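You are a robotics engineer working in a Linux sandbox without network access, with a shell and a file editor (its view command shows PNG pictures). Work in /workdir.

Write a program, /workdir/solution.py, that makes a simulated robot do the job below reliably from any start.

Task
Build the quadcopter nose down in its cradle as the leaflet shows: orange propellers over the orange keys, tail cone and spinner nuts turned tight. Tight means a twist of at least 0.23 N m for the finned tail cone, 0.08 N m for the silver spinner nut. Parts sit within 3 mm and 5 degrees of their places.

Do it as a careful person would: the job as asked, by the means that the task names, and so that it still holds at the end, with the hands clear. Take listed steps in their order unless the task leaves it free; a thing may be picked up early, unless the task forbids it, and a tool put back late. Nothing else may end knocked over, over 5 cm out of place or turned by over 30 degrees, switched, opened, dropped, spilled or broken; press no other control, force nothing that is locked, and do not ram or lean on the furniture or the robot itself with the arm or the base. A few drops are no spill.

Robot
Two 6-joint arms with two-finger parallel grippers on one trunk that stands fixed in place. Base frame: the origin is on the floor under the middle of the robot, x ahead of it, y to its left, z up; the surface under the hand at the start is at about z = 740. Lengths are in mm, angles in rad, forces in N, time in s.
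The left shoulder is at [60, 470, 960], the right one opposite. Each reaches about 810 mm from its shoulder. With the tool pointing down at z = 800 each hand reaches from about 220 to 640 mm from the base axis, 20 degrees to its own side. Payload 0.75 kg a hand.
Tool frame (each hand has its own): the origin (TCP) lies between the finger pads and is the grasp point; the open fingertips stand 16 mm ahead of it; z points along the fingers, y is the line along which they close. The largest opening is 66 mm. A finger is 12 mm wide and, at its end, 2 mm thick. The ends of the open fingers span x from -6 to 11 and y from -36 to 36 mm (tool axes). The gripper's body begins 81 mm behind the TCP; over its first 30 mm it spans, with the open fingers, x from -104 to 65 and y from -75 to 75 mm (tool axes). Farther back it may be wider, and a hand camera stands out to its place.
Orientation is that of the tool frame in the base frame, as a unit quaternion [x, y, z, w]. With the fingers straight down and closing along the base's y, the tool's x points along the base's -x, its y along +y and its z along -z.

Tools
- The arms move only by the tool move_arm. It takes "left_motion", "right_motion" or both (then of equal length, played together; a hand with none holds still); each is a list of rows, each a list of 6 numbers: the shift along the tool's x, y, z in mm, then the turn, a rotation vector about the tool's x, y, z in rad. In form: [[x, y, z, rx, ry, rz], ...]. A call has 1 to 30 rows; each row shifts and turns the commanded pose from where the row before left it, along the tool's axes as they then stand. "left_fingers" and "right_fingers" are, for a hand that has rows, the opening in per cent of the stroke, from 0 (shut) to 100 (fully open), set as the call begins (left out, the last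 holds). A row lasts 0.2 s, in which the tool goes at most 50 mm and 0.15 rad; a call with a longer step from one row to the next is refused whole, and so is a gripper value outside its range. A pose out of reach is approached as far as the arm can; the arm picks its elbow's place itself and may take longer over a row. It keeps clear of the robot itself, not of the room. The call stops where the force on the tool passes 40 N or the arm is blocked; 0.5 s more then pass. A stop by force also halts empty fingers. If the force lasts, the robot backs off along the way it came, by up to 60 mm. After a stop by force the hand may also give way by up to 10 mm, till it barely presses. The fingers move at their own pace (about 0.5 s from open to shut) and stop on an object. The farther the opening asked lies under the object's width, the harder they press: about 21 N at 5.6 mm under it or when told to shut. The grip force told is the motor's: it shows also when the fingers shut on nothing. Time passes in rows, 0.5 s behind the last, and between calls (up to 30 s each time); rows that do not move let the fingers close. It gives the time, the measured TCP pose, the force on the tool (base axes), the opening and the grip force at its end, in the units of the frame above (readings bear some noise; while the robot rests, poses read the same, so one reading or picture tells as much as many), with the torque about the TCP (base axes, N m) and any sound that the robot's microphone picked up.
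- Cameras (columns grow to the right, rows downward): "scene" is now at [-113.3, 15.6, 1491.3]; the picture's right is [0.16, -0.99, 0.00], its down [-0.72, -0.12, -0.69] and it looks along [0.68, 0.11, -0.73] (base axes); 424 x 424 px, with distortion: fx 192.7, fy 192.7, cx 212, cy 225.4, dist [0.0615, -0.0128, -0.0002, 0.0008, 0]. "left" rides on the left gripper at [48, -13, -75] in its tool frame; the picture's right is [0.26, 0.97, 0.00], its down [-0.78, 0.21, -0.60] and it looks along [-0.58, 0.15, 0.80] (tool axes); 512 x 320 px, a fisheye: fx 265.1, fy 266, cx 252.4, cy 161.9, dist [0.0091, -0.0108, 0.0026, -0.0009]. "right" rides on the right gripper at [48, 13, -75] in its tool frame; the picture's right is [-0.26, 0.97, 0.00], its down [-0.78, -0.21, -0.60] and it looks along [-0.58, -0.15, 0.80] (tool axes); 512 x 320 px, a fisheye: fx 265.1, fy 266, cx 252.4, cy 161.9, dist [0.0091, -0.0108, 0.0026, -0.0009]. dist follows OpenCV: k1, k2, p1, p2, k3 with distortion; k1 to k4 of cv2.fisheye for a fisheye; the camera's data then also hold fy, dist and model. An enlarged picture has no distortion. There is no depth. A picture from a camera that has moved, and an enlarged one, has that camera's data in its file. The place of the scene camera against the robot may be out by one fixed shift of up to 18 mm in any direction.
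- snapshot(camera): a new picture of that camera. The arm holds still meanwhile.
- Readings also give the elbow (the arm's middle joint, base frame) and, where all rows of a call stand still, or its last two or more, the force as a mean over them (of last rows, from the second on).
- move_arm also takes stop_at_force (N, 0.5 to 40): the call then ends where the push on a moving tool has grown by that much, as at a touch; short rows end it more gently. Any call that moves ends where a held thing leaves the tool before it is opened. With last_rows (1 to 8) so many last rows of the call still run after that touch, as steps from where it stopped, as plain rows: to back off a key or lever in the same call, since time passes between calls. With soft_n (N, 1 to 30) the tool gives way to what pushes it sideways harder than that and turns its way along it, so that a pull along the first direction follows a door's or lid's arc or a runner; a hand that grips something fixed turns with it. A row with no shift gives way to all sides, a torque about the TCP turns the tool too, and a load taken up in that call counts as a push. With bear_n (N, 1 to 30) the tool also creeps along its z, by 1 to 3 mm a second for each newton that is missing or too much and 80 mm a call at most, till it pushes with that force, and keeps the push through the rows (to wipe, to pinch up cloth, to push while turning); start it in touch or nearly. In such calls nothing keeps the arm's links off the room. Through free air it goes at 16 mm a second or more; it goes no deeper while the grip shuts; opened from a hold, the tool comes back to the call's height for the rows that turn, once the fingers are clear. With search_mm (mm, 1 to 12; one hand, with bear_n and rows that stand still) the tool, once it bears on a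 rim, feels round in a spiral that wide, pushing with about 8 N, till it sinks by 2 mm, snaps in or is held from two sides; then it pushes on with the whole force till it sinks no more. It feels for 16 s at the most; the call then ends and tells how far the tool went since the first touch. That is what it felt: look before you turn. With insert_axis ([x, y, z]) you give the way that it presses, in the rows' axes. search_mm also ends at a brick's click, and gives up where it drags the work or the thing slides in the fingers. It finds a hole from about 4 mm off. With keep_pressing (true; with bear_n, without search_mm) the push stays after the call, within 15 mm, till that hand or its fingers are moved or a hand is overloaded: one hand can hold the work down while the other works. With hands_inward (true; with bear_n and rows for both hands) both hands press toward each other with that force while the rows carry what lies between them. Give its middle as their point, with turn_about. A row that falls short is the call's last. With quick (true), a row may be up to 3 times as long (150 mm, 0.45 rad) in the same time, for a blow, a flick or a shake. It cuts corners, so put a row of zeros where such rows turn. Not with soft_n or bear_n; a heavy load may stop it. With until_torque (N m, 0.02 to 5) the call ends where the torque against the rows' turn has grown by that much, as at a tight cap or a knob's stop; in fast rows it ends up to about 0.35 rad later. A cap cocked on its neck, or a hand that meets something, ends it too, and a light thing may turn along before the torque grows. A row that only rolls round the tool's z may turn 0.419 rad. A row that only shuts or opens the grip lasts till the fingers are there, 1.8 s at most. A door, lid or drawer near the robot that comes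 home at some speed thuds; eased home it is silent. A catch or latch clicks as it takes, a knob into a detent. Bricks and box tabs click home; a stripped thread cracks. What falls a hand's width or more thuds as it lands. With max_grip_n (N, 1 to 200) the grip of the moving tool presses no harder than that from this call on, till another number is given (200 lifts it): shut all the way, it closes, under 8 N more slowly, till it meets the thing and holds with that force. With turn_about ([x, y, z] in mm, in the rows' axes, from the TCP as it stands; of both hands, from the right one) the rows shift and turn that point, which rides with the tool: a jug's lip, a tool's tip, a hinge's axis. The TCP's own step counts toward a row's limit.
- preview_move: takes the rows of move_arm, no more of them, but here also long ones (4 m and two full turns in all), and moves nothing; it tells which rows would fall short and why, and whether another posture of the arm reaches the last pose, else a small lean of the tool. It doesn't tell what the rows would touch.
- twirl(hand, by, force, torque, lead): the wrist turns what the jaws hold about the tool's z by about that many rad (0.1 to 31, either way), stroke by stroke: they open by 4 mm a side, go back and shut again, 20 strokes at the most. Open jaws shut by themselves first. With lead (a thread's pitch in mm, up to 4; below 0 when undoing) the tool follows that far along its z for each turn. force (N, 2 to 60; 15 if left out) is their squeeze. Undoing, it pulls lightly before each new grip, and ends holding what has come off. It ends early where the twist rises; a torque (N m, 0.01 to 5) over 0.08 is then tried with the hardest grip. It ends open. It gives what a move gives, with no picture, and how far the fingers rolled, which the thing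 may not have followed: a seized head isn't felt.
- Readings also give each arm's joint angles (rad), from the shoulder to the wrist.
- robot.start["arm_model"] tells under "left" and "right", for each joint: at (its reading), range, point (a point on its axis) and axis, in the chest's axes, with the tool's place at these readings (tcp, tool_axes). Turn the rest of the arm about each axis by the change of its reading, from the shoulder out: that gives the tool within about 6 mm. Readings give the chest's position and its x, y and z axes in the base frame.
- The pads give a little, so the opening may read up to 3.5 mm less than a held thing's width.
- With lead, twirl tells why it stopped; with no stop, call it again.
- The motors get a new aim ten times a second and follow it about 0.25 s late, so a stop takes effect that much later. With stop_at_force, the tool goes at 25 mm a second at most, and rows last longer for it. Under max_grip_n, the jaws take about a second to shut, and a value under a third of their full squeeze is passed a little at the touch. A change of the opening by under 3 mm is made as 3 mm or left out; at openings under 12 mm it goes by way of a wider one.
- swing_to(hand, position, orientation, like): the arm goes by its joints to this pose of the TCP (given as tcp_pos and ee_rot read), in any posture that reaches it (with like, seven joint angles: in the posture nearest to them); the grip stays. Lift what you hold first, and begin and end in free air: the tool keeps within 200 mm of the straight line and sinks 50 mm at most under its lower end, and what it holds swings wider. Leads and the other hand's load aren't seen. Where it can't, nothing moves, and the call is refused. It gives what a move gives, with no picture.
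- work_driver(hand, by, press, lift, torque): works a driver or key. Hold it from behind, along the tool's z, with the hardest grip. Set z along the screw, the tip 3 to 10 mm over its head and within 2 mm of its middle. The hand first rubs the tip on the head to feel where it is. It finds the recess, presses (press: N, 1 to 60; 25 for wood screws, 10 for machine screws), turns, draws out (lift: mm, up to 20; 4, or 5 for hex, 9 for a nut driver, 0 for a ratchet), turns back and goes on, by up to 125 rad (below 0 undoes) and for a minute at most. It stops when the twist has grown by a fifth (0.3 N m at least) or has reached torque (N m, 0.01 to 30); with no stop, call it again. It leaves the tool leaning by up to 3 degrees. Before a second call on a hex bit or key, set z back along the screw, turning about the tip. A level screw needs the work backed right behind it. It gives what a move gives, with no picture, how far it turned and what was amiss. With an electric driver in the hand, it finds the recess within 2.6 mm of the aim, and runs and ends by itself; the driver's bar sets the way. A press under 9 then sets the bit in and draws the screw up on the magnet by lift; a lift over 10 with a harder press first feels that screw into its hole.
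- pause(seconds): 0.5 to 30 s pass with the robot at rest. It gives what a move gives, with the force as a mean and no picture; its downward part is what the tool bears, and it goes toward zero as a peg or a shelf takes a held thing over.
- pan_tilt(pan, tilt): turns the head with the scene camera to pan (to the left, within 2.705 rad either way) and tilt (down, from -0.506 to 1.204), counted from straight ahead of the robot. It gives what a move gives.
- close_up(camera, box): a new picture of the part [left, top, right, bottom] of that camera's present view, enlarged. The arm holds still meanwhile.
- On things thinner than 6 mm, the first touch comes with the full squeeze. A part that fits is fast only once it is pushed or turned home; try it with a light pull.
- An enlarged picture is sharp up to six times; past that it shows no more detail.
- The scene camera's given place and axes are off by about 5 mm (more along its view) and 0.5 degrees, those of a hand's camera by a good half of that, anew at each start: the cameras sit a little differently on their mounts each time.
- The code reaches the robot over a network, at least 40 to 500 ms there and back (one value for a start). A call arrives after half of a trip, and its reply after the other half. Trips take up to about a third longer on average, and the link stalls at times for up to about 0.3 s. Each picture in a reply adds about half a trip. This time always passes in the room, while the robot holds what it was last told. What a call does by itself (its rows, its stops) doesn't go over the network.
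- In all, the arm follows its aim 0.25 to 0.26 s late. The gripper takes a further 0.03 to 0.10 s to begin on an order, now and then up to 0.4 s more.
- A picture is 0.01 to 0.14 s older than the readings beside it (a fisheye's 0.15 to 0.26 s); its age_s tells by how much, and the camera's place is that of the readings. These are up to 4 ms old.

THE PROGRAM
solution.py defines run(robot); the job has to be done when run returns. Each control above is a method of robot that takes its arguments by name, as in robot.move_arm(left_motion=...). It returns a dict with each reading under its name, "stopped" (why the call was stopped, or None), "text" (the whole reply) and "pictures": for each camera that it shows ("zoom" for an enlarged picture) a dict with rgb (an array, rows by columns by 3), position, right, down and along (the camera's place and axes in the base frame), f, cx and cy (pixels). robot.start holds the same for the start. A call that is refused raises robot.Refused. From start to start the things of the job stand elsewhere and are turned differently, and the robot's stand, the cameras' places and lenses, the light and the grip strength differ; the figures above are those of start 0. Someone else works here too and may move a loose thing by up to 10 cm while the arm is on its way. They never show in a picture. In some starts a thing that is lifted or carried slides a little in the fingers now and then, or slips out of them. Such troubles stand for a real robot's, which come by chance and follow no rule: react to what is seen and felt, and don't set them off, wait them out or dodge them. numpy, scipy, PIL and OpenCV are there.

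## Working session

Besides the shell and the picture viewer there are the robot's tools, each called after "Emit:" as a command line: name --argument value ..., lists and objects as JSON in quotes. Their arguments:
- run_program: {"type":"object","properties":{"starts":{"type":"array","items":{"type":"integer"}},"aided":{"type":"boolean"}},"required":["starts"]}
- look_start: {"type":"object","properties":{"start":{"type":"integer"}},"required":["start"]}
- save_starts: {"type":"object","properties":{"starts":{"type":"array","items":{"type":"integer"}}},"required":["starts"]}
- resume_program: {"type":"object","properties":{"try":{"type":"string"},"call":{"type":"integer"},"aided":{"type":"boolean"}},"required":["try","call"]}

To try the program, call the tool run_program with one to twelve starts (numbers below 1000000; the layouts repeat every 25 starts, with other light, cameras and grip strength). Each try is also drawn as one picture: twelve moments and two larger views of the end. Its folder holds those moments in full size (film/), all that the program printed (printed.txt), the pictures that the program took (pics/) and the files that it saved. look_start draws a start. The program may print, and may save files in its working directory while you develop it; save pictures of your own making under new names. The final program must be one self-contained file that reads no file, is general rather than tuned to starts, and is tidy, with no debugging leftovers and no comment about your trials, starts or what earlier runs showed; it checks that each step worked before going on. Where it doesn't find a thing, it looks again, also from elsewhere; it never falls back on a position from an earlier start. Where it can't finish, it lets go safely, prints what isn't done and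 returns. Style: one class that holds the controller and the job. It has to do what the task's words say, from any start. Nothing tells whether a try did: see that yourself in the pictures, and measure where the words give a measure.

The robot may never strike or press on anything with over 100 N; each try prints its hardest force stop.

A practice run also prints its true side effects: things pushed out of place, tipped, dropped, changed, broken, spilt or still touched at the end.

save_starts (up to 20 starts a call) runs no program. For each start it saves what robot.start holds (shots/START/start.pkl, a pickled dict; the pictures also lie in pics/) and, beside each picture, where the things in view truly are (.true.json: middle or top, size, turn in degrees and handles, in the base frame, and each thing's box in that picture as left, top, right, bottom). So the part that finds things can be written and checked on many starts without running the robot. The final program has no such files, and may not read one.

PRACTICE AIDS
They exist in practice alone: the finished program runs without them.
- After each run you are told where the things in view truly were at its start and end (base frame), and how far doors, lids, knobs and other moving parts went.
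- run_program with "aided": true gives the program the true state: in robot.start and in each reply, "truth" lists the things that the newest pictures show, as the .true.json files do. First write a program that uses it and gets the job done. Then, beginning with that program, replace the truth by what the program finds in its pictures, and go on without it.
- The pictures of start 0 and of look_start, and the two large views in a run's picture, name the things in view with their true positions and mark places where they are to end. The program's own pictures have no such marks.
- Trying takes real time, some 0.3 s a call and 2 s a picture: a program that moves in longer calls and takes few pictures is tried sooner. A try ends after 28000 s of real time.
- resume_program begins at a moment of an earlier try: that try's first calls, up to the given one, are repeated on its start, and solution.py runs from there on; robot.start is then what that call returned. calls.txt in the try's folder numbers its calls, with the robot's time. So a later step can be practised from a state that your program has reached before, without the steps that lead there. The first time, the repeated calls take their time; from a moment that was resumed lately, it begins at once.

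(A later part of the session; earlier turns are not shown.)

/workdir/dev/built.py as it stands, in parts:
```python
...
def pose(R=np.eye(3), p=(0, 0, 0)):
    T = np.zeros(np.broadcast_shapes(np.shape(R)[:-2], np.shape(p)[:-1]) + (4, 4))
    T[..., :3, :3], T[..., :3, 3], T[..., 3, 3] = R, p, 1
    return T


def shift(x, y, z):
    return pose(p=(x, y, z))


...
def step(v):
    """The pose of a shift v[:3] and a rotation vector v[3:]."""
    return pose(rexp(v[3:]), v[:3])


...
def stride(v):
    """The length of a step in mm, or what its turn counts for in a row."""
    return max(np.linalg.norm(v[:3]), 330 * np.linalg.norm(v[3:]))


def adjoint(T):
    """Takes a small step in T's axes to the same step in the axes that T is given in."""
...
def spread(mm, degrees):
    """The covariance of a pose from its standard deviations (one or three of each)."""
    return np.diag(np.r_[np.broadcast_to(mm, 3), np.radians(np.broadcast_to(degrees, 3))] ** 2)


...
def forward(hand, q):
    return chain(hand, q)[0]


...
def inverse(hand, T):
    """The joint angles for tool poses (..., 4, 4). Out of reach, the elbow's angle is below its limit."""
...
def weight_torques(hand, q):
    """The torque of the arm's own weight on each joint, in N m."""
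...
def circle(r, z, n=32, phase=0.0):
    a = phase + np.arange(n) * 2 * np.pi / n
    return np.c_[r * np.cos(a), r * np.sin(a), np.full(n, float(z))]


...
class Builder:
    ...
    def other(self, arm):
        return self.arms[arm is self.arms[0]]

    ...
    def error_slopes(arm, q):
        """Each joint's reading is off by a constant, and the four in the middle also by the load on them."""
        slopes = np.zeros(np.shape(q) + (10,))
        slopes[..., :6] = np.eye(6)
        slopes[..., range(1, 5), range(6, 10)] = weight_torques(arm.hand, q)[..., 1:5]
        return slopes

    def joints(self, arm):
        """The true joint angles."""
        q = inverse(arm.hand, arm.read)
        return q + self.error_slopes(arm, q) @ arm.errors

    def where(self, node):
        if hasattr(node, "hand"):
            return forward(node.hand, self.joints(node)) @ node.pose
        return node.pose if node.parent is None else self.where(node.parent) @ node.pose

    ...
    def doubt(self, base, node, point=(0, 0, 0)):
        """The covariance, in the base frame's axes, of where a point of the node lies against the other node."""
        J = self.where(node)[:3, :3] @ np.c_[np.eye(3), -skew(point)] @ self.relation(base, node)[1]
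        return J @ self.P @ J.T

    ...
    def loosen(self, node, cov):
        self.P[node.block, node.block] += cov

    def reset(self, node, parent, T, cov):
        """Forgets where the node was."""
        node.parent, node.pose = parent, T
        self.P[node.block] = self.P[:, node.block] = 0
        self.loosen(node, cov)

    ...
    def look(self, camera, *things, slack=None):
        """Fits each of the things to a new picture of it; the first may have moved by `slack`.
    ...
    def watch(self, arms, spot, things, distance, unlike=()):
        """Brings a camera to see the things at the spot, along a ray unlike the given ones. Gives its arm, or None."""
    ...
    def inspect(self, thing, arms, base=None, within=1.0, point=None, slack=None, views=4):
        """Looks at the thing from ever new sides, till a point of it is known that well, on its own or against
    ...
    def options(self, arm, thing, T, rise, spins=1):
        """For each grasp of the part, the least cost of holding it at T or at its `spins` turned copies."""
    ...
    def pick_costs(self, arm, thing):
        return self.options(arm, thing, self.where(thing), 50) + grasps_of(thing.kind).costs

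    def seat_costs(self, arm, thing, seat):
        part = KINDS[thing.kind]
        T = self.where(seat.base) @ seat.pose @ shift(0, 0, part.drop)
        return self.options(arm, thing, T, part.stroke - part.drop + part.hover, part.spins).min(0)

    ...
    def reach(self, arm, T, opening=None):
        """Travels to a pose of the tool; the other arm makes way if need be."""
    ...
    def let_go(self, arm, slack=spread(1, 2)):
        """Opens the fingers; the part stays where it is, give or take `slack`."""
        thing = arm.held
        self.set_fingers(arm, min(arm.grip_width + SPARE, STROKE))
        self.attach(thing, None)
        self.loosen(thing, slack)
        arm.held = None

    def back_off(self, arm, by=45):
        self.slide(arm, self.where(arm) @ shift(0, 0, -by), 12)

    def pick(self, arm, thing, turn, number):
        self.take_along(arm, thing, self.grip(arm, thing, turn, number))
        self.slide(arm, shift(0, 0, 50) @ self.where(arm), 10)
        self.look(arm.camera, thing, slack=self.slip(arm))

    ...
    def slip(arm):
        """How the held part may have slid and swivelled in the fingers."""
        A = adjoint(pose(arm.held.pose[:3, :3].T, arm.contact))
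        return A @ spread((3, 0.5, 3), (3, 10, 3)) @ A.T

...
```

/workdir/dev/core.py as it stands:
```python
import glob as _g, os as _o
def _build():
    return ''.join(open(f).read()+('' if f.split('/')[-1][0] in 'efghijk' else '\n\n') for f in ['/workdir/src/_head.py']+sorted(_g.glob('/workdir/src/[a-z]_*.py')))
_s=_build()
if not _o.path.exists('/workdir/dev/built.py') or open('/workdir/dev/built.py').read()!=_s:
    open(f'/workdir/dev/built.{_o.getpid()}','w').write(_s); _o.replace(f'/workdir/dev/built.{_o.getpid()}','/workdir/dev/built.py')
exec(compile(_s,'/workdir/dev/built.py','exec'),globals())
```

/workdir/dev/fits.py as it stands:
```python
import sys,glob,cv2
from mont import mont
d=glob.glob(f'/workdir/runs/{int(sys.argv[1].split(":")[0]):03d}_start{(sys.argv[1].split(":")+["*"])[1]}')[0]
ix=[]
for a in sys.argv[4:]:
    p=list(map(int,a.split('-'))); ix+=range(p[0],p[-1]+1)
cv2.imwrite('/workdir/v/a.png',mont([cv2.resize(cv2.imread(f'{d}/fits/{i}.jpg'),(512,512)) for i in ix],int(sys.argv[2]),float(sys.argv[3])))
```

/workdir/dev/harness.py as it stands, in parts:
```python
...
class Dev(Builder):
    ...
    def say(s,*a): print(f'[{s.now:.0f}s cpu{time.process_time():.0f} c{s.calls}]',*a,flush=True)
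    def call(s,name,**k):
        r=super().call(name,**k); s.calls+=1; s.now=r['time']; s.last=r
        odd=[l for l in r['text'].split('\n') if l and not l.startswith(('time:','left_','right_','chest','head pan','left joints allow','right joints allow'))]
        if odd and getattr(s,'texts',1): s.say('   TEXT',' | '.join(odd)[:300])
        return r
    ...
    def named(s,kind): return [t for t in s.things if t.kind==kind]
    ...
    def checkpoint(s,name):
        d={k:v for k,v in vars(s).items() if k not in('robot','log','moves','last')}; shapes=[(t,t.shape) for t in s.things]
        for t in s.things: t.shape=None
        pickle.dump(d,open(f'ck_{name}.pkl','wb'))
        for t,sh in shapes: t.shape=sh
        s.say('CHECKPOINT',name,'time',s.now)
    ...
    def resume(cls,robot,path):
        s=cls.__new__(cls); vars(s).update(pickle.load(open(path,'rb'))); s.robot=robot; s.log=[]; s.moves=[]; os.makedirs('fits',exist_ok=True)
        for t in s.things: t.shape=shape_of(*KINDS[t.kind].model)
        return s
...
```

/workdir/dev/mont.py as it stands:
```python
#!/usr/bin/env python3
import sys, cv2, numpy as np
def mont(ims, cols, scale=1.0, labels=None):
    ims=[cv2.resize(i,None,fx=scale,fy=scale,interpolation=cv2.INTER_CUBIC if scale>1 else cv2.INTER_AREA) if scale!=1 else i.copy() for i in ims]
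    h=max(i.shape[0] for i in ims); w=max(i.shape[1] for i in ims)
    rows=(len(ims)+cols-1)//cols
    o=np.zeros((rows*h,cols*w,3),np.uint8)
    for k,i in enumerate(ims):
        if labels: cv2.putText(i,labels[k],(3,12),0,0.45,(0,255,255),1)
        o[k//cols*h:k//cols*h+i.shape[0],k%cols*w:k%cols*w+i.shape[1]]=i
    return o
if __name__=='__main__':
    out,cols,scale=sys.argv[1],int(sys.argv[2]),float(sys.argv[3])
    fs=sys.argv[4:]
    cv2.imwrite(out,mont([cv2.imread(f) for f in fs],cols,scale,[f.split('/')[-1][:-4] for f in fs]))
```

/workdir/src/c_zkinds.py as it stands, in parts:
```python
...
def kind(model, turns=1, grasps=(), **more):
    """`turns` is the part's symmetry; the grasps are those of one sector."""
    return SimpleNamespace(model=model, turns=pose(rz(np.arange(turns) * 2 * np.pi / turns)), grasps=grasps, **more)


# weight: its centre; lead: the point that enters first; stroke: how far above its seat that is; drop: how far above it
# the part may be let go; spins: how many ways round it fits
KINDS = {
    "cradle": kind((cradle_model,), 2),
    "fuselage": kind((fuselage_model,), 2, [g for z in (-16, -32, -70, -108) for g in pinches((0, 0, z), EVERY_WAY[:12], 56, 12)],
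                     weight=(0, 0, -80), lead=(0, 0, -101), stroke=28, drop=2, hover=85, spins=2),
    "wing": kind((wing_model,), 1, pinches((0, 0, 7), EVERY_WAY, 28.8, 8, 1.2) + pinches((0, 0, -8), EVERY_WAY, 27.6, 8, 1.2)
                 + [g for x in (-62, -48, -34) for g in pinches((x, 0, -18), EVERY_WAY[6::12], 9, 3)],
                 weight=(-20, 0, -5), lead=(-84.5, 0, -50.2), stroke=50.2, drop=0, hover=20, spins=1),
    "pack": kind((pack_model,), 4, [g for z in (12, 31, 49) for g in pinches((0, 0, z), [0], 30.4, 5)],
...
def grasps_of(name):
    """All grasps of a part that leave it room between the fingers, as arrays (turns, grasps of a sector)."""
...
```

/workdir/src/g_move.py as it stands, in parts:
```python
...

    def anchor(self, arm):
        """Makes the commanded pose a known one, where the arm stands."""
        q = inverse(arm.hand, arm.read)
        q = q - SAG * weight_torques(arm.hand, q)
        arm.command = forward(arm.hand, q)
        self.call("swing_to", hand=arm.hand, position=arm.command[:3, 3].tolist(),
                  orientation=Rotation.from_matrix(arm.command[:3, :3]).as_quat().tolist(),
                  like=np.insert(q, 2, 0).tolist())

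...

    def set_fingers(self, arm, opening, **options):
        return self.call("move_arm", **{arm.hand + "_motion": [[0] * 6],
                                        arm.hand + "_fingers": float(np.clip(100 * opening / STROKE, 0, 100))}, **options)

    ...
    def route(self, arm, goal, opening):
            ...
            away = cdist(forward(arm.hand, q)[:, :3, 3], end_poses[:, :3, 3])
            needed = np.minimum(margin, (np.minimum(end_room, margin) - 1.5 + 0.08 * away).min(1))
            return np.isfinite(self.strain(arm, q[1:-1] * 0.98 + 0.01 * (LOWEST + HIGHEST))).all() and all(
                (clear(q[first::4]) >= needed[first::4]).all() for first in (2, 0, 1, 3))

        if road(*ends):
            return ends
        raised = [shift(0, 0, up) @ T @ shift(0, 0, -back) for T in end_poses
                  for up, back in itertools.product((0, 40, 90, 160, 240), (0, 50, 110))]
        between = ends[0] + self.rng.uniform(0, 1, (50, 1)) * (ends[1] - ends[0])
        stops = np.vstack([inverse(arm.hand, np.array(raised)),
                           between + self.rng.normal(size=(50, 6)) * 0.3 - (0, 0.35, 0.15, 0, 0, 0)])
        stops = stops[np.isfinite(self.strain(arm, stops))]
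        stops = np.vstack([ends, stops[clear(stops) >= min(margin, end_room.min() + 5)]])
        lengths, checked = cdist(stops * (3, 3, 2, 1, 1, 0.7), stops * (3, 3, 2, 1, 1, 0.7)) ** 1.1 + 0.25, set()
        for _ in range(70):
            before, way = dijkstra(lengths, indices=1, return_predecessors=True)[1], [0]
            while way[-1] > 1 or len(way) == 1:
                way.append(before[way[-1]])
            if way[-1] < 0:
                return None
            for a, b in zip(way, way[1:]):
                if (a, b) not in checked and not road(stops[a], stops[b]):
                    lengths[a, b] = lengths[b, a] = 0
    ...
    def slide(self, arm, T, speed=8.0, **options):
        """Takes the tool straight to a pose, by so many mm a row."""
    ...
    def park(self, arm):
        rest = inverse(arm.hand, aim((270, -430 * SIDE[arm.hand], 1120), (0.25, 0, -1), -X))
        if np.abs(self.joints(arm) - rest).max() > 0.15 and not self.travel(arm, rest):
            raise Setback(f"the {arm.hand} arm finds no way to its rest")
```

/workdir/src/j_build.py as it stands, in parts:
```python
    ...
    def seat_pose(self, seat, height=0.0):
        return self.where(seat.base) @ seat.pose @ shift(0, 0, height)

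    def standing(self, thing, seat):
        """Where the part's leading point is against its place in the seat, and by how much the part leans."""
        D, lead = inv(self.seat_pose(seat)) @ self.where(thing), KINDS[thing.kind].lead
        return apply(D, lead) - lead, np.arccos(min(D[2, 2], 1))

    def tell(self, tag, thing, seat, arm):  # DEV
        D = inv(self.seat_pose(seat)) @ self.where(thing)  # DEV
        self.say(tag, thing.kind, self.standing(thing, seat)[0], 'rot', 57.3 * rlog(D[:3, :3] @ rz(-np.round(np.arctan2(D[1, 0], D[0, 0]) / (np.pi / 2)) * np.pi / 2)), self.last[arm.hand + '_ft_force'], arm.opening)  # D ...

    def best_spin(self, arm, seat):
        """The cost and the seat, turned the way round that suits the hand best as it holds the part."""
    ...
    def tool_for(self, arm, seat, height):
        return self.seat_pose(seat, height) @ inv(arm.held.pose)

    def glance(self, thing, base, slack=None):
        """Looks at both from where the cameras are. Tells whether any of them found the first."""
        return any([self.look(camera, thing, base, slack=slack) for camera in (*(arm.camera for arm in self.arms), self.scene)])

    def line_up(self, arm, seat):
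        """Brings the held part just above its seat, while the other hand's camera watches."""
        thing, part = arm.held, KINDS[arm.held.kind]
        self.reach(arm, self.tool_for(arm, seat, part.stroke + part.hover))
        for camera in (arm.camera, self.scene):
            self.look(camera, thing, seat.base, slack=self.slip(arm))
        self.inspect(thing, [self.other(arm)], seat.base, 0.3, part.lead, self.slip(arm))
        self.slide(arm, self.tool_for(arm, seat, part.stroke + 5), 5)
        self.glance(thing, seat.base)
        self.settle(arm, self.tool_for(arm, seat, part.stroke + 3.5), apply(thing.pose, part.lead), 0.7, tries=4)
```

```bash
cd /workdir; python3 - <<'E'
f='src/g_move.py'; s=open(f).read()
i=s.index('    def anchor('); j=s.index('    def set_fingers(')
s=s[:i]+'''    def anchor(self, arm, lost=False):
        """Makes the commanded pose a known one, where the arm stands."""
        q = inverse(arm.hand, arm.read)
        q = q - SAG * weight_torques(arm.hand, q)
        T = forward(arm.hand, q)
        try:
            self.call("swing_to", hand=arm.hand, position=T[:3, 3].tolist(),
                      orientation=Rotation.from_matrix(T[:3, :3]).as_quat().tolist(), like=np.insert(q, 2, 0).tolist())
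        except self.robot.Refused:
            T = T if lost else arm.command
        arm.command = T

    def send(self, arm, aims, opening=None, **options):
        """Takes the commanded pose through these poses, one to a row."""
        rows = []
        for T in aims:
            for left in range(int(stride(gap(arm.command, T)) / 46) + 1, 0, -1):
                rows.append(gap(arm.command, T) / left)
                arm.command = arm.command @ step(rows[-1])
        if opening is not None:
            options[arm.hand + "_fingers"] = float(np.clip(100 * opening / STROKE, 0, 100))
        for first in range(0, len(rows), 30):
            motion = {arm.hand + "_motion": np.round(rows[first:first + 30], 9).tolist()}
            reply = self.call("move_arm", **motion, **options)
            if reply["stopped"]:
                self.anchor(arm, lost=True)
                raise Setback(f"the {arm.hand} arm was stopped: {reply['stopped']}")
        return reply

    def follow(self, arm, path, opening=None, free=True, **options):
        """Moves through true joint angles, one to a row, and aims beyond them by the joints' sag and friction.

        In free air it learns from the miss how far each joint's aim has to lead, either way."""
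        path = np.array(path)
        ways = np.clip(np.diff(path, axis=0, prepend=[self.joints(arm)]) / 0.0006, -1, 1)
        shares = np.stack([1 - ways, 1 + ways], 1) / 2
        read = path - self.error_slopes(arm, path) @ arm.errors
        aims = read - SAG * weight_torques(arm.hand, read) + (shares * arm.leads).sum(1)
        reply = self.send(arm, forward(arm.hand, aims), opening, **options)
        miss = path[-1] - self.joints(arm)
        if free and np.abs(miss).max() > 0.02:
            self.anchor(arm)
        elif free:
            arm.leads += miss * (0.1 + 0.25 * shares[-1] * np.abs(ways[-1]))
            half = np.clip((arm.leads[1] - arm.leads[0]) / 2, 0.5 * FRICTION, 1.6 * FRICTION)
            arm.leads = arm.leads.mean(0) + [-half, half]
        return reply

    def nudge(self, arm, by, rows=2):
        """Shifts the aim by a vector of the base frame; rows that do not turn keep the tool best on its line."""
        self.send(arm, [pose(p=by * k / rows) @ arm.command for k in range(1, rows + 1)])

'''+s[j:]
open(f,'w').write(s)

f='src/c_zkinds.py'; s=open(f).read()
s=s.replace('''# weight: its centre''','''def play(point, mm, degrees):
    """The covariance of a pose that is loose about a point."""
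    A = adjoint(pose(p=point))
    return A @ spread(mm, degrees) @ A.T


# weight: its centre''')
s=s.replace('"cradle": kind((cradle_model,), 2),','"cradle": kind((cradle_model,), 2, play=spread(0, 0)),')
s=s.replace('hover=85, spins=2),','hover=85, spins=2,\n                     play=play((0, 0, -85), 0.2, (0.4, 0.4, 0.7))),')
s=s.replace('hover=20, spins=1),','hover=20, spins=1,\n                 play=play((-84, 0, -25), 0.4, (0.6, 0.6, 2))),')
open(f,'w').write(s)

f='src/j_build.py'; s=open(f).read()
i=s.index('    def line_up(')
s=s[:i]+'''    def line_up(self, arm, seat):
        """Brings the held part above its seat, and the other hand's camera to watch."""
        thing, part = arm.held, KINDS[arm.held.kind]
        self.reach(arm, self.tool_for(arm, seat, part.stroke + part.hover))
        for camera in (arm.camera, self.scene):
            self.look(camera, thing, seat.base, slack=self.slip(arm))
        self.inspect(thing, [self.other(arm)], seat.base, 0.3, part.lead, self.slip(arm))

    def land(self, arm, seat, aside):
        """Comes down to just above the seat's mouth, anew till the part stops in line with it, but for `aside`."""
        thing, part = arm.held, KINDS[arm.held.kind]
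        for attempt in range(4):
            self.slide(arm, self.tool_for(arm, seat, part.stroke + 12), 5)
            if attempt == 0:
                self.glance(thing, seat.base)
            self.slide(arm, self.seat_pose(seat) @ shift(*aside, part.stroke + 5) @ inv(thing.pose), 2.5)
            self.tell('   land', thing, seat, arm)  # DEV
            if np.linalg.norm(self.standing(thing, seat)[0][:2] - aside) < 0.6 + 0.1 * attempt:
                break

    def lower(self, arm, seat, goal, pace=3.0, patience=6.5):
        """Lowers the held part to a height above its seat, unless it lags behind the aim by `patience`."""
        height, lag = self.standing(arm.held, seat)[0][2], 0
        while height > goal + 1 and lag < patience:
            by = np.clip(height - goal, 2, pace)
            self.nudge(arm, -by * self.seat_pose(seat)[:3, 2], 1 + int(by / 2.5))
            before, height = height, self.standing(arm.held, seat)[0][2]
            lag = max(0, 0.9 * lag + by - (before - height))
            self.tell(f'   lower {lag:.1f}', arm.held, seat, arm)  # DEV
        return lag < patience

    def touched(self, arm, seat):
        """Looks where the part and its seat are now, for both give way at a touch."""
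        self.loosen(seat.base, KINDS[seat.base.kind].play)
        return self.glance(arm.held, seat.base, self.slip(arm))

    def enter(self, arm, seat):
        """Pecks at the seat's mouth till the part is seen to be in it."""
        thing, part = arm.held, KINDS[arm.held.kind]
        for attempt in range(12):
            self.land(arm, seat, self.rng.normal(size=2) * min(0.2 * attempt, 0.7))
            self.lower(arm, seat, part.stroke - 6)
            seen = self.touched(arm, seat)
            self.tell('peck', thing, seat, arm)  # DEV
            offset = self.standing(thing, seat)[0]
            if seen and offset[2] < part.stroke - 2.5 and np.hypot(*offset[:2]) < 2.5:
                return
            self.nudge(arm, 18 * Z, 4)
            self.touched(arm, seat)
        raise Setback(f"the {thing.kind} does not go in")
'''
open(f,'w').write(s)
E
cat > /workdir/solution.py <<'E'
import sys; sys.path.insert(0,'/workdir/dev')
from harness import *
@guarded
def run(robot,box):
    b=Dev.resume(robot,'/workdir/runs/019_start0/ck_prop.pkl'); box.append(b); L,R=b.arms; b.verbose=0; b.keep=0
    w=R.held; part=KINDS[w.kind]
    wing=min(b.named('wing'),key=lambda w:w.pose[1,3])
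    D=inv(b.where(wing))@b.where(w)
    seat=SimpleNamespace(base=wing,pose=shift(0,0,17.8)@pose(rz(np.arctan2(D[1,0],D[0,0]))))
    b.loosen(w,b.slip(R)); b.glance(w,wing)
    for k in range(4):
        if k: b.nudge(R,18*Z,4); b.touched(R,seat)
        b.enter(R,seat)
    b.lower(R,seat,part.drop); b.let_go(R); b.back_off(R)
    b.reset(w,wing,seat.pose,spread(.5,(2,2,15))); b.loosen(wing,KINDS['wing'].play); b.glance(wing,w); b.tell('done',w,seat,R)
    b.park(R)
    n=min(b.named('nut'),key=lambda n:n.pose[0,3]); g=grasps_of('nut')
    seat=SimpleNamespace(base=wing,pose=shift(0,0,24))
    b.keep=1
    b.inspect(n,[L],None,0.5,slack=spread(3,3))
    c=b.pick_costs(L,n)+b.seat_costs(L,n,seat); tn=np.unravel_index(c.argmin(),c.shape); G=g.poses[tn]; b.say(c.min().round(2),G[:3,3],G[:3,2],G[:3,1])
    b.pick(L,n,*tn); c,seat=b.best_spin(L,seat); b.line_up(L,seat); b.tell('lined',n,seat,L)
    b.say('inhand',gap(G,inv(n.pose))*[1,1,1,57,57,57],np.sqrt(np.diag(b.doubt(wing,n,part.lead))))
    b.seat=seat; b.checkpoint('nut')
E
```

```text
(no output)
```

Emit:
resume_program --try "019_start0" --call 306 --aided true

```text
start 0: the program ran to its end; ended at 531 s after 159 calls; force stops 0; side effects: none; picture: runs/022_start0/film.png
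truly, at the start (base frame, mm): keyed fuselage middle [483.0, -61.0, 832.0], turned -90.0 degrees; green slim pack middle [548.0, 71.0, 770.0], turned 57.0 degrees; round controller middle [372.0, 56.0, 753.0], turned -172.0 degrees; motor wing middle [306.0, 296.0, 775.0], turned -82.0 degrees; orange propeller middle [353.0, -62.0, 761.0], turned -70.0 degrees; motor wing middle [594.0, 470.0, 777.0], turned 45.0 degrees; white propeller middle [354.0, -169.0, 761.0], turned -70.0 degrees; motor wing middle [513.0, 271.0, 775.0], turned -178.0 degrees; orange propeller middle [403.0, -62.0, 761.0], turned -70.0 degrees; motor wing middle [542.0, 173.0, 775.0], turned 101.0 degrees; white propeller middle [404.0, -169.0, 761.0], turned -70.0 degrees; finned tail cone middle [676.0, -133.0, 775.0], turned -110.0 degrees; silver spinner nut middle [599.0, -335.0, 749.0], turned -121.0 degrees; silver spinner nut middle [319.0, 125.0, 749.0], turned -112.0 degrees; silver spinner nut middle [400.0, -314.0, 749.0], turned 31.0 degrees; silver spinner nut middle [413.0, -254.0, 755.0], turned -63.0 degrees
truly, at the end (base frame, mm): keyed fuselage middle [440.0, 150.0, 838.0], turned 89.0 degrees; green slim pack middle [548.0, 70.0, 770.0], turned 56.0 degrees; round controller middle [372.0, 56.0, 753.0], turned -172.0 degrees; motor wing middle [370.0, 150.0, 914.0], turned 179.0 degrees; orange propeller middle [353.0, -62.0, 761.0], turned -70.0 degrees; motor wing middle [438.0, 79.0, 914.0], turned -91.0 degrees; white propeller middle [354.0, -169.0, 761.0], turned -70.0 degrees; motor wing middle [440.0, 218.0, 915.0], turned 89.0 degrees; orange propeller middle [438.0, 43.0, 943.0], turned -135.0 degrees; motor wing middle [596.0, 120.0, 752.0], turned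 -167.0 degrees; white propeller middle [404.0, -168.0, 761.0], turned -70.0 degrees; finned tail cone middle [676.0, -133.0, 775.0], turned -110.0 degrees; silver spinner nut middle [599.0, -335.0, 749.0], turned -121.0 degrees; silver spinner nut middle [319.0, 125.0, 749.0], turned -112.0 degrees; silver spinner nut middle [400.0, -314.0, 749.0], turned 31.0 degrees; silver spinner nut middle [413.0, -254.0, 755.0], turned -63.0 degrees
peller [-1.25 -0.32 16.39] rot [-0.01  0.32 -0.02] [0.8, -0.4, 1.9] 11.2
[498s cpu8 c417]    lower 1.6 orange propeller [-0.61  0.21 12.2 ] rot [-0.05  0.22 -0.05] [0.7, 0.7, 1.6] 11.2
[499s cpu8 c418]    lower 2.6 orange propeller [-0.68  0.2  10.45] rot [-0.12  0.36 -0.07] [0.2, 1.0, 1.3] 11.2
[500s cpu8 c419]    lower 2.4 orange propeller [-0.93  0.25  8.34] rot [-0.12  0.36 -0.08] [0.0, -0.5, 0.7] 11.2
[500s cpu9 c425] peck orange propeller [-0.52 -0.09  7.86] rot [-0.09  0.57 -0.52] [0.0, -0.5, 0.7] 11.2
[508s cpu10 c440]    land orange propeller [-0.05  0.83 21.28] rot [-0.19  0.04 -0.1 ] [3.6, 5.2, 0.9] 11.2
[510s cpu10 c442]    land orange propeller [-0.43  0.21 21.38] rot [-0.09  0.23 -0.02] [1.9, 2.5, 1.1] 11.2
[512s cpu10 c443]    lower 0.0 orange propeller [-0.32  0.55 17.5 ] rot [-0.05  0.25  0.08] [0.8, 1.6, 1.1] 11.2
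[512s cpu10 c444]    lower 0.3 orange propeller [-0.07  0.57 14.81] rot [-0.03  0.24  0.15] [1.4, 2.7, 0.6] 11.2
[514s cpu10 c445]    lower 1.5 orange propeller [-0.07  0.79 13.03] rot [0.03 0.37 0.16] [2.2, 1.8, 2.0] 11.2
[515s cpu10 c446]    lower 0.0 orange propeller [0.59 0.76 8.49] rot [0.11 0.21 0.21] [2.1, 2.9, 0.6] 11.2
[515s cpu10 c452] peck orange propeller [0.23 0.52 8.53] rot [0.01 0.25 0.02] [2.1, 2.9, 0.6] 11.2
[517s cpu10 c453]    lower 1.1 orange propeller [0.38 0.04 6.63] rot [-0.07  0.29  0.01] [0.3, 0.2, 0.7] 11.2
[518s cpu10 c454]    lower 1.4 orange propeller [ 0.48 -0.14  5.03] rot [-0.07  0.29 -0.  ] [1.6, 1.9, 1.3] 11.2
[520s cpu11 c462] done orange propeller [0.21 0.3  0.32] rot [ 0.86  0.37 -0.3 ] [3.9, 5.7, -0.1] 23.1
[530s cpu12 c465] 1.23 [ 5.51  3.18 19.75] [-0.22 -0.13 -0.97] [-0.5   0.87  0.  ]
Traceback (most recent call last):
  File "/workdir/dev/harness.py", line 65, in run
    try: f(robot,box)
         ~^^^^^^^^^^^
  File "solution.py", line 22, in run
    b.pick(L,n,*tn); c,seat=b.best_spin(L,seat); b.line_up(L,seat); b.tell('lined',n,seat,L)
    ~~~~~~^^^^^^^^^
  File "/workdir/dev/built.py", line 1410, in pick
    self.take_along(arm, thing, self.grip(arm, thing, turn, number))
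                                ~~~~~~~~~^^^^^^^^^^^^^^^^^^^^^^^^^^
  File "/workdir/dev/built.py", line 1373, in grip
    self.reach(arm, planned @ shift(0, 0, -45), min(width + SPARE, STROKE))
    ~~~~~~~~~~^^^^^^^^^^^^^^^^^^^^^^^^^^^^^^^^^^^^^^^^^^^^^^^^^^^^^^^^^^^^^
  File "/workdir/dev/built.py", line 1365, in reach
    raise Setback(f"the {arm.hand} arm finds no way")
RuntimeError: the left arm finds no way
```

```bash
cd /workdir; cut -c1-150 runs/022_start0/printed.txt | grep -v lower | head -40; cd dev; python3 fits.py 22 6 0.62 $(ls /workdir/runs/022_start0/fits | sed 's/.jpg//' | sort -n | tail -12)
```

```text
[436s cpu2 c320]    land orange propeller [-0.87  0.25 21.1 ] rot [-0.01  0.36 -0.12] [2.1, 3.2, 1.3] 11.2
[438s cpu2 c322]    land orange propeller [-0.38  0.6  17.08] rot [0.06 0.1  0.04] [4.7, 5.8, 0.6] 11.2
[440s cpu2 c324]    land orange propeller [-1.14  0.27 22.05] rot [0.08 0.26 0.34] [3.4, 5.1, 0.5] 11.2
[442s cpu2 c326]    land orange propeller [-0.83  0.03 23.  ] rot [-0.14  0.14 -0.21] [3.3, 5.1, 1.7] 11.2
[447s cpu2 c337] peck orange propeller [-1.27 -0.24 12.84] rot [-0.28  0.67 -0.73] [3.7, 3.4, 1.8] 11.2
[456s cpu4 c352]    land orange propeller [ 0.38  0.73 16.41] rot [-0.05 -0.24 -0.25] [4.4, 6.8, 0.8] 11.2
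[459s cpu4 c354]    land orange propeller [-1.4   0.46 22.74] rot [-0.03  0.39 -0.17] [4.2, 5.3, 1.2] 11.2
[460s cpu4 c356]    land orange propeller [-0.82  0.2  21.54] rot [0.   0.29 0.06] [3.7, 5.3, 0.0] 11.2
[462s cpu4 c358]    land orange propeller [-1.1  -0.14 23.43] rot [-0.01  0.19  0.2 ] [2.9, 4.5, -0.3] 11.2
[468s cpu4 c370] peck orange propeller [0.07 0.45 7.55] rot [-0.11  0.2  -0.16] [2.4, 4.4, 1.4] 11.2
[477s cpu6 c385]    land orange propeller [ 0.02 -0.71 18.56] rot [-0.19  0.11  0.04] [3.9, 4.3, 1.1] 11.2
[480s cpu6 c387]    land orange propeller [ 0.58  0.23 17.23] rot [0.09 0.04 0.21] [2.1, 5.9, 0.8] 11.2
[483s cpu7 c396] peck orange propeller [0.06 0.46 9.84] rot [0.04 0.07 0.12] [2.3, 5.6, 0.6] 11.2
[491s cpu8 c411]    land orange propeller [ 1.49 -0.34 16.99] rot [-0.06 -0.33 -0.18] [0.2, 1.6, -1.4] 11.2
[494s cpu8 c413]    land orange propeller [-0.31 -0.03 21.78] rot [0.06 0.18 0.02] [1.7, 0.5, 1.0] 11.2
[500s cpu9 c425] peck orange propeller [-0.52 -0.09  7.86] rot [-0.09  0.57 -0.52] [0.0, -0.5, 0.7] 11.2
[508s cpu10 c440]    land orange propeller [-0.05  0.83 21.28] rot [-0.19  0.04 -0.1 ] [3.6, 5.2, 0.9] 11.2
[510s cpu10 c442]    land orange propeller [-0.43  0.21 21.38] rot [-0.09  0.23 -0.02] [1.9, 2.5, 1.1] 11.2
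[515s cpu10 c452] peck orange propeller [0.23 0.52 8.53] rot [0.01 0.25 0.02] [2.1, 2.9, 0.6] 11.2
[520s cpu11 c462] done orange propeller [0.21 0.3  0.32] rot [ 0.86  0.37 -0.3 ] [3.9, 5.7, -0.1] 23.1
[530s cpu12 c465] 1.23 [ 5.51  3.18 19.75] [-0.22 -0.13 -0.97] [-0.5   0.87  0.  ]
Traceback (most recent call last):
  File "/workdir/dev/harness.py", line 65, in run
    try: f(robot,box)
         ~^^^^^^^^^^^
  File "solution.py", line 22, in run
    b.pick(L,n,*tn); c,seat=b.best_spin(L,seat); b.line_up(L,seat); b.tell('lined',n,seat,L)
    ~~~~~~^^^^^^^^^
  File "/workdir/dev/built.py", line 1410, in pick
    self.take_along(arm, thing, self.grip(arm, thing, turn, number))
                                ~~~~~~~~~^^^^^^^^^^^^^^^^^^^^^^^^^^
  File "/workdir/dev/built.py", line 1373, in grip
    self.reach(arm, planned @ shift(0, 0, -45), min(width + SPARE, STROKE))
    ~~~~~~~~~~^^^^^^^^^^^^^^^^^^^^^^^^^^^^^^^^^^^^^^^^^^^^^^^^^^^^^^^^^^^^^
  File "/workdir/dev/built.py", line 1365, in reach
    raise Setback(f"the {arm.hand} arm finds no way")
RuntimeError: the left arm finds no way
```

View /workdir/v/a.png

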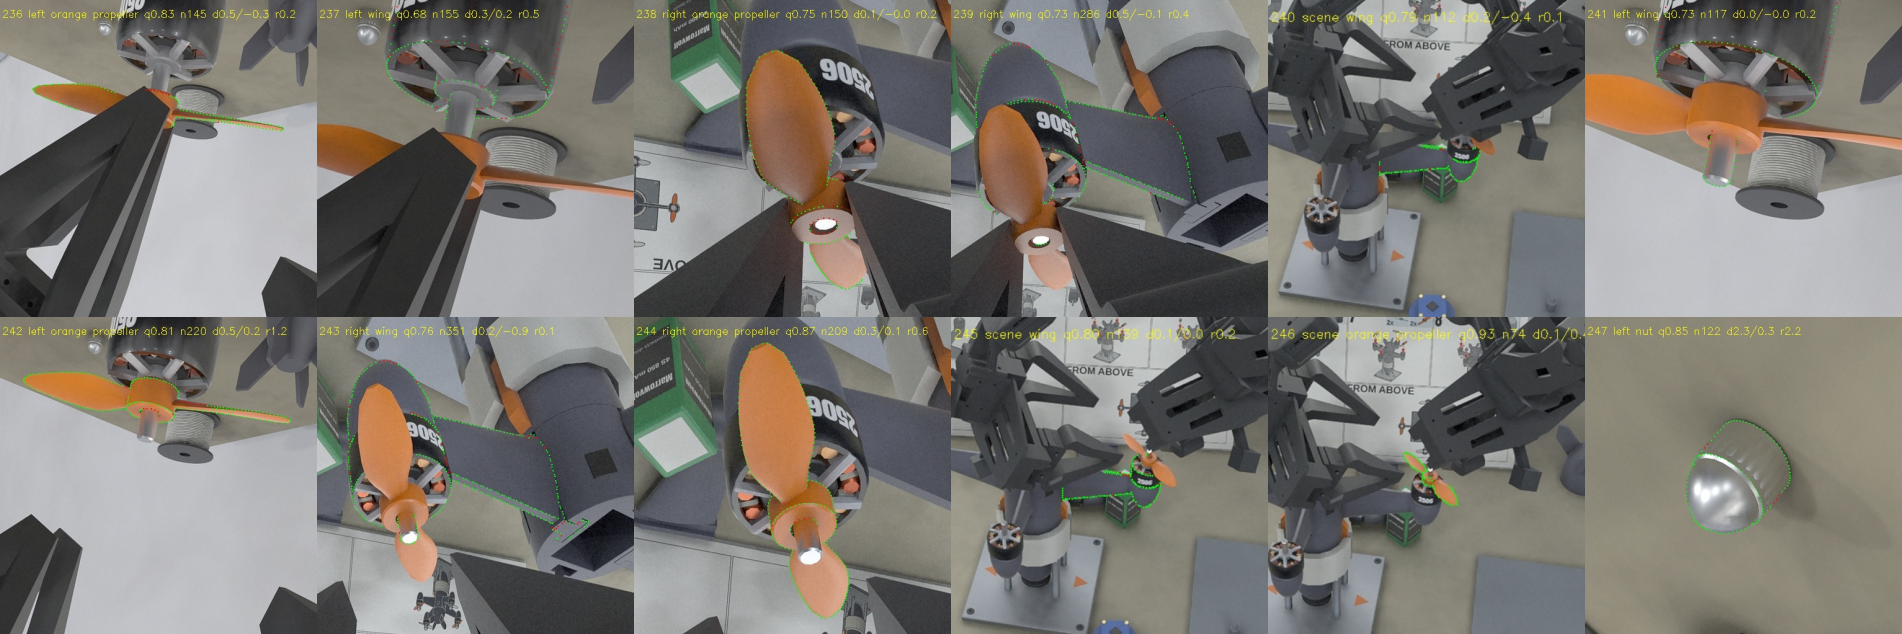

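```bash
cd /workdir; python3 - <<'E'
f='src/g_move.py'; s=open(f).read()
s=s.replace('''                  for up, back in itertools.product((0, 40, 90, 160, 240), (0, 50, 110))]
''','''                  for up, back in itertools.product((0, 40, 90, 160, 240), (0, 50, 110))]
        raised += [shift(*aside, up) @ T for T in end_poses for aside in circle(1, 0, 8)[:, :2] * [[50], [90]][0]
                   for up in (0,)]
'''.replace('''for aside in circle(1, 0, 8)[:, :2] * [[50], [90]][0]
                   for up in (0,)]''','''for up, far in ((0, 45), (10, 100), (170, 100))
                   for aside in circle(far, 0, 8)[:, :2]]'''))
s=s.replace("for _ in range(70):","for _ in range(120):")
open(f,'w').write(s)
E
sed -n '/raised = /,/between/p' src/g_move.py; tail -4 runs/022_start0/calls.txt
python3 - <<'E'
s=open('/workdir/solution.py').read()
s=s.replace("for k in range(4):\n        if k: b.nudge(R,18*Z,4); b.touched(R,seat)\n        b.enter(R,seat)","b.enter(R,seat)").replace("    b.park(R)\n","    b.park(R); b.checkpoint('prop_on')\n")
open('/workdir/solution.py','w').write(s)
E
```

```text
        raised = [shift(0, 0, up) @ T @ shift(0, 0, -back) for T in end_poses
                  for up, back in itertools.product((0, 40, 90, 160, 240), (0, 50, 110))]
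        raised += [shift(*aside, up) @ T for T in end_poses for up, far in ((0, 45), (10, 100), (170, 100))
                   for aside in circle(far, 0, 8)[:, :2]]
        between = ends[0] + self.rng.uniform(0, 1, (50, 1)) * (ends[1] - ends[0])
462 522.0 s close_up
463 526.3 s move_arm
464 530.5 s move_arm
465 530.6 s close_up
```

Emit:
resume_program --try "019_start0" --call 306 --aided true

```text
start 0: the program ran to its end; ended at 484 s after 58 calls; force stops 0; side effects: tq nut1 is still touched; picture: runs/023_start0/film.png
truly, at the start (base frame, mm): keyed fuselage middle [483.0, -61.0, 832.0], turned -90.0 degrees; green slim pack middle [548.0, 71.0, 770.0], turned 57.0 degrees; round controller middle [372.0, 56.0, 753.0], turned -172.0 degrees; motor wing middle [306.0, 296.0, 775.0], turned -82.0 degrees; orange propeller middle [353.0, -62.0, 761.0], turned -70.0 degrees; motor wing middle [594.0, 470.0, 777.0], turned 45.0 degrees; white propeller middle [354.0, -169.0, 761.0], turned -70.0 degrees; motor wing middle [513.0, 271.0, 775.0], turned -178.0 degrees; orange propeller middle [403.0, -62.0, 761.0], turned -70.0 degrees; motor wing middle [542.0, 173.0, 775.0], turned 101.0 degrees; white propeller middle [404.0, -169.0, 761.0], turned -70.0 degrees; finned tail cone middle [676.0, -133.0, 775.0], turned -110.0 degrees; silver spinner nut middle [599.0, -335.0, 749.0], turned -121.0 degrees; silver spinner nut middle [319.0, 125.0, 749.0], turned -112.0 degrees; silver spinner nut middle [400.0, -314.0, 749.0], turned 31.0 degrees; silver spinner nut middle [413.0, -254.0, 755.0], turned -63.0 degrees
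truly, at the end (base frame, mm): keyed fuselage middle [440.0, 150.0, 838.0], turned 90.0 degrees; green slim pack middle [548.0, 70.0, 770.0], turned 56.0 degrees; round controller middle [372.0, 56.0, 753.0], turned -172.0 degrees; motor wing middle [370.0, 150.0, 914.0], turned -180.0 degrees; orange propeller middle [353.0, -62.0, 761.0], turned -70.0 degrees; motor wing middle [440.0, 80.0, 915.0], turned -90.0 degrees; white propeller middle [354.0, -169.0, 761.0], turned -70.0 degrees; motor wing middle [439.0, 220.0, 914.0], turned 90.0 degrees; orange propeller middle [440.0, 44.0, 945.0], turned -134.0 degrees; motor wing middle [596.0, 120.0, 752.0], turned -167.0 degrees; white propeller middle [404.0, -168.0, 761.0], turned -70.0 degrees; finned tail cone middle [676.0, -133.0, 775.0], turned -110.0 degrees; silver spinner nut middle [599.0, -335.0, 749.0], turned -121.0 degrees; silver spinner nut middle [440.0, 43.0, 981.0], turned 66.0 degrees; silver spinner nut middle [400.0, -314.0, 749.0], turned 31.0 degrees; silver spinner nut middle [413.0, -254.0, 755.0], turned -63.0 degrees
[436s cpu2 c320]    land orange propeller [-1.52  0.51 22.35] rot [-0.05  0.43 -0.07] [3.0, 4.5, 1.5] 11.2
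[438s cpu2 c322]    land orange propeller [-0.51  0.62 19.4 ] rot [0.12 0.12 0.08] [3.6, 5.3, 1.1] 11.2
[440s cpu2 c324]    land orange propeller [-1.56  0.56 23.66] rot [ 0.01  0.29 -0.06] [2.0, 3.2, 1.5] 11.2
[442s cpu2 c326]    land orange propeller [ 0.6   0.26 17.1 ] rot [ 0.02 -0.11  0.03] [2.9, 4.1, 1.6] 11.2
[443s cpu2 c327]    lower 0.8 orange propeller [ 0.45  0.74 14.92] rot [ 0.02 -0.   -0.11] [2.6, 3.3, 0.4] 11.2
[444s cpu2 c328]    lower 0.6 orange propeller [ 0.3   0.38 11.76] rot [-0.04  0.06  0.02] [1.9, 1.8, 1.3] 11.2
[446s cpu2 c329]    lower 2.6 orange propeller [-0.17  0.42 10.82] rot [-0.09  0.31 -0.09] [1.2, 1.7, 0.8] 11.2
[446s cpu2 c330]    lower 3.0 orange propeller [-0.3   0.6   9.02] rot [-0.09  0.31 -0.11] [1.3, 1.4, 2.1] 11.2
[446s cpu2 c336] peck orange propeller [-0.4   0.38  9.25] rot [-0.11  0.34 -0.49] [1.3, 1.4, 2.1] 11.2
[449s cpu2 c337]    lower 1.7 orange propeller [-0.32  0.11  8.  ] rot [-0.2   0.28 -0.46] [1.0, 1.4, 1.5] 11.2
[450s cpu2 c338]    lower 0.0 orange propeller [0.56 0.19 3.2 ] rot [-0.21  0.28 -0.51] [1.4, 1.1, 1.2] 11.2
[453s cpu3 c346] done orange propeller [0.24 0.34 0.34] rot [ 0.91  0.34 -0.61] [4.3, 5.1, 0.1] 23.1
[459s cpu4 c347] CHECKPOINT prop_on time 458.8
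[459s cpu4 c347] 1.06 [ 5.51  3.18 17.75] [-0.22 -0.13 -0.97] [-0.5   0.87  0.  ]
[468s cpu4 c353] grip nut width 16 14.3 [ 0.37 -0.12  0.28 -0.23 -0.04  0.15]
[484s cpu5 c364] lined nut [-0.46 -0.42 25.62] rot [ 0.23 -0.75  0.32] [-3.4, 2.2, 0.0] 14.3
[484s cpu5 c364] inhand [ 0.09  0.13  0.85 -0.11 -0.09  0.8 ] [0.16 0.21 0.22]
[484s cpu5 c364] CHECKPOINT nut time 483.9
```

```bash
cd /workdir; cat > /workdir/solution.py <<'E'
import sys; sys.path.insert(0,'/workdir/dev')
from harness import *
@guarded
def run(robot,box):
    b=Dev.resume(robot,'/workdir/runs/023_start0/ck_nut.pkl'); box.append(b); L,R=b.arms; b.verbose=0; b.keep=1
    n=L.held; part=KINDS['nut']; seat=b.seat; wing=seat.base
    def truth():
        r=robot.close_up(camera='right',box=[100,0,420,320]); b.calls+=1
        for t in r['truth']:
            if t['centre'][2]>935 and 'nut' in t['name']: print('      TRUTH',t['centre'],t['yaw'],t['tilt'])
    for k in range(5):
        b.land(L,seat,np.zeros(2)); b.lower(L,seat,part.stroke-7); b.touched(L,seat); b.tell('PECK',n,seat,L); truth()
        if k<4: b.nudge(L,16*Z,4); b.touched(L,seat)
    b.checkpoint('nut_in')
E
```

```text
(no output)
```

Emit:
resume_program --try "023_start0" --call 364 --aided true

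```text
start 0: the program ran to its end; ended at 579 s after 153 calls; force stops 0; side effects: tq nut1 is still touched; picture: runs/024_start0/film.png
truly, at the start (base frame, mm): keyed fuselage middle [483.0, -61.0, 832.0], turned -90.0 degrees; green slim pack middle [548.0, 71.0, 770.0], turned 57.0 degrees; round controller middle [372.0, 56.0, 753.0], turned -172.0 degrees; motor wing middle [306.0, 296.0, 775.0], turned -82.0 degrees; orange propeller middle [353.0, -62.0, 761.0], turned -70.0 degrees; motor wing middle [594.0, 470.0, 777.0], turned 45.0 degrees; white propeller middle [354.0, -169.0, 761.0], turned -70.0 degrees; motor wing middle [513.0, 271.0, 775.0], turned -178.0 degrees; orange propeller middle [403.0, -62.0, 761.0], turned -70.0 degrees; motor wing middle [542.0, 173.0, 775.0], turned 101.0 degrees; white propeller middle [404.0, -169.0, 761.0], turned -70.0 degrees; finned tail cone middle [676.0, -133.0, 775.0], turned -110.0 degrees; silver spinner nut middle [599.0, -335.0, 749.0], turned -121.0 degrees; silver spinner nut middle [319.0, 125.0, 749.0], turned -112.0 degrees; silver spinner nut middle [400.0, -314.0, 749.0], turned 31.0 degrees; silver spinner nut middle [413.0, -254.0, 755.0], turned -63.0 degrees
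truly, at the end (base frame, mm): keyed fuselage middle [440.0, 150.0, 838.0], turned 89.0 degrees; green slim pack middle [548.0, 70.0, 770.0], turned 56.0 degrees; round controller middle [372.0, 56.0, 753.0], turned -172.0 degrees; motor wing middle [369.0, 150.0, 913.0], turned 179.0 degrees; orange propeller middle [353.0, -62.0, 761.0], turned -70.0 degrees; motor wing middle [437.0, 79.0, 913.0], turned -92.0 degrees; white propeller middle [354.0, -169.0, 761.0], turned -70.0 degrees; motor wing middle [440.0, 218.0, 916.0], turned 89.0 degrees; orange propeller middle [436.0, 42.0, 942.0], turned -136.0 degrees; motor wing middle [596.0, 120.0, 752.0], turned -167.0 degrees; white propeller middle [404.0, -168.0, 761.0], turned -70.0 degrees; finned tail cone middle [676.0, -133.0, 775.0], turned -110.0 degrees; silver spinner nut middle [599.0, -335.0, 749.0], turned -121.0 degrees; silver spinner nut middle [435.0, 42.0, 960.0], turned 66.0 degrees; silver spinner nut middle [400.0, -314.0, 749.0], turned 31.0 degrees; silver spinner nut middle [413.0, -254.0, 755.0], turned -63.0 degrees
s cpu6 c448] PECK nut [-1.88 -0.63  2.26] rot [-0.01  0.08 -1.  ] [5.3, -3.4, 5.2] 13.9
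      TRUTH [435.0, 43.0, 961.0] 63.0 1
[543s cpu7 c464]    land nut [-1.35 -1.82 20.07] rot [-0.86  0.21 -0.12] [0.7, -1.4, 0.6] 14.3
[545s cpu7 c466]    land nut [-1.28  0.54 10.12] rot [ 0.07  0.18 -0.26] [4.5, -5.4, 1.6] 14.3
[548s cpu7 c468]    land nut [-0.93  0.22 14.19] rot [0.35 0.15 0.14] [5.4, -4.7, 1.0] 14.3
[550s cpu7 c470]    land nut [ 0.15 -0.02 13.06] rot [-0.2  -0.08  0.03] [0.8, -1.3, 1.8] 14.3
[551s cpu7 c471]    lower 0.0 nut [0.23 0.52 9.25] rot [-0.12 -0.23  0.02] [0.4, -0.8, 2.0] 14.3
[552s cpu7 c472]    lower 0.0 nut [0.48 0.52 5.82] rot [ 0.02 -0.15 -0.01] [0.5, -1.9, 2.4] 14.3
[553s cpu7 c473]    lower 1.7 nut [-0.04 -0.94  4.5 ] rot [-0.4  -0.03  0.18] [2.2, -3.2, 4.9] 14.3
[554s cpu7 c474]    lower 3.7 nut [-0.47 -1.43  3.72] rot [-0.52  0.01  0.11] [3.2, -1.6, 6.7] 13.9
[555s cpu7 c475]    lower 5.1 nut [-1.27 -2.05  2.98] rot [-0.8   0.31  0.12] [3.6, -3.2, 9.6] 13.9
[556s cpu7 c476]    lower 6.3 nut [-1.6  -2.16  2.62] rot [-1.03  0.35 -0.03] [2.9, -4.0, 9.2] 13.9
[557s cpu7 c477]    lower 7.4 nut [-1.93 -2.62  2.34] rot [-1.14  0.38 -0.02] [2.7, -2.8, 10.4] 13.9
[557s cpu8 c483] PECK nut [-2.48 -1.41  2.78] rot [ 0.89 -2.19 -1.03] [2.7, -2.8, 10.4] 13.9
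      TRUTH [438.0, 42.0, 959.0] 66.0 2
[566s cpu10 c499]    land nut [ 2.33 -0.5  16.55] rot [0.03 0.08 0.04] [3.7, -1.4, -1.0] 13.9
[568s cpu10 c501]    land nut [ 1.29 -0.46 12.58] rot [-0.1   0.01  0.2 ] [6.3, -2.9, 0.5] 13.9
[570s cpu10 c503]    land nut [ 0.74 -0.21 12.87] rot [-0.08 -0.27 -0.19] [2.3, -2.2, 0.9] 13.9
[572s cpu10 c504]    lower 0.0 nut [0.8  0.12 9.67] rot [-0.05 -0.17 -0.21] [3.2, -2.3, 0.3] 13.9
[572s cpu10 c505]    lower 0.5 nut [0.5  0.08 7.17] rot [-0.05 -0.17 -0.22] [3.1, -2.2, 1.6] 13.9
[574s cpu10 c506]    lower 1.5 nut [ 0.67 -0.33  5.19] rot [-0.17 -0.25 -0.05] [3.6, -1.1, 1.3] 13.9
[575s cpu10 c507]    lower 2.8 nut [-0.24 -1.09  3.62] rot [-0.31  0.15  0.02] [3.1, -2.7, 4.2] 13.9
[575s cpu10 c508]    lower 4.4 nut [-0.54 -1.44  3.16] rot [-0.53  0.2   0.04] [4.4, -4.0, 5.0] 13.9
[576s cpu10 c509]    lower 5.5 nut [-0.81 -2.02  2.7 ] rot [-0.75  0.26  0.14] [4.7, -4.2, 5.7] 13.9
[577s cpu10 c510]    lower 6.4 nut [-1.67 -1.93  2.14] rot [-0.89  0.64  0.13] [4.8, -1.8, 8.0] 13.9
[577s cpu10 c516] PECK nut [ 0.17 -0.03  5.62] rot [ 0.24 -0.81 -0.79] [4.8, -1.8, 8.0] 13.9
      TRUTH [435.0, 42.0, 960.0] 66.0 2
[577s cpu10 c517] CHECKPOINT nut_in time 577.0
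```

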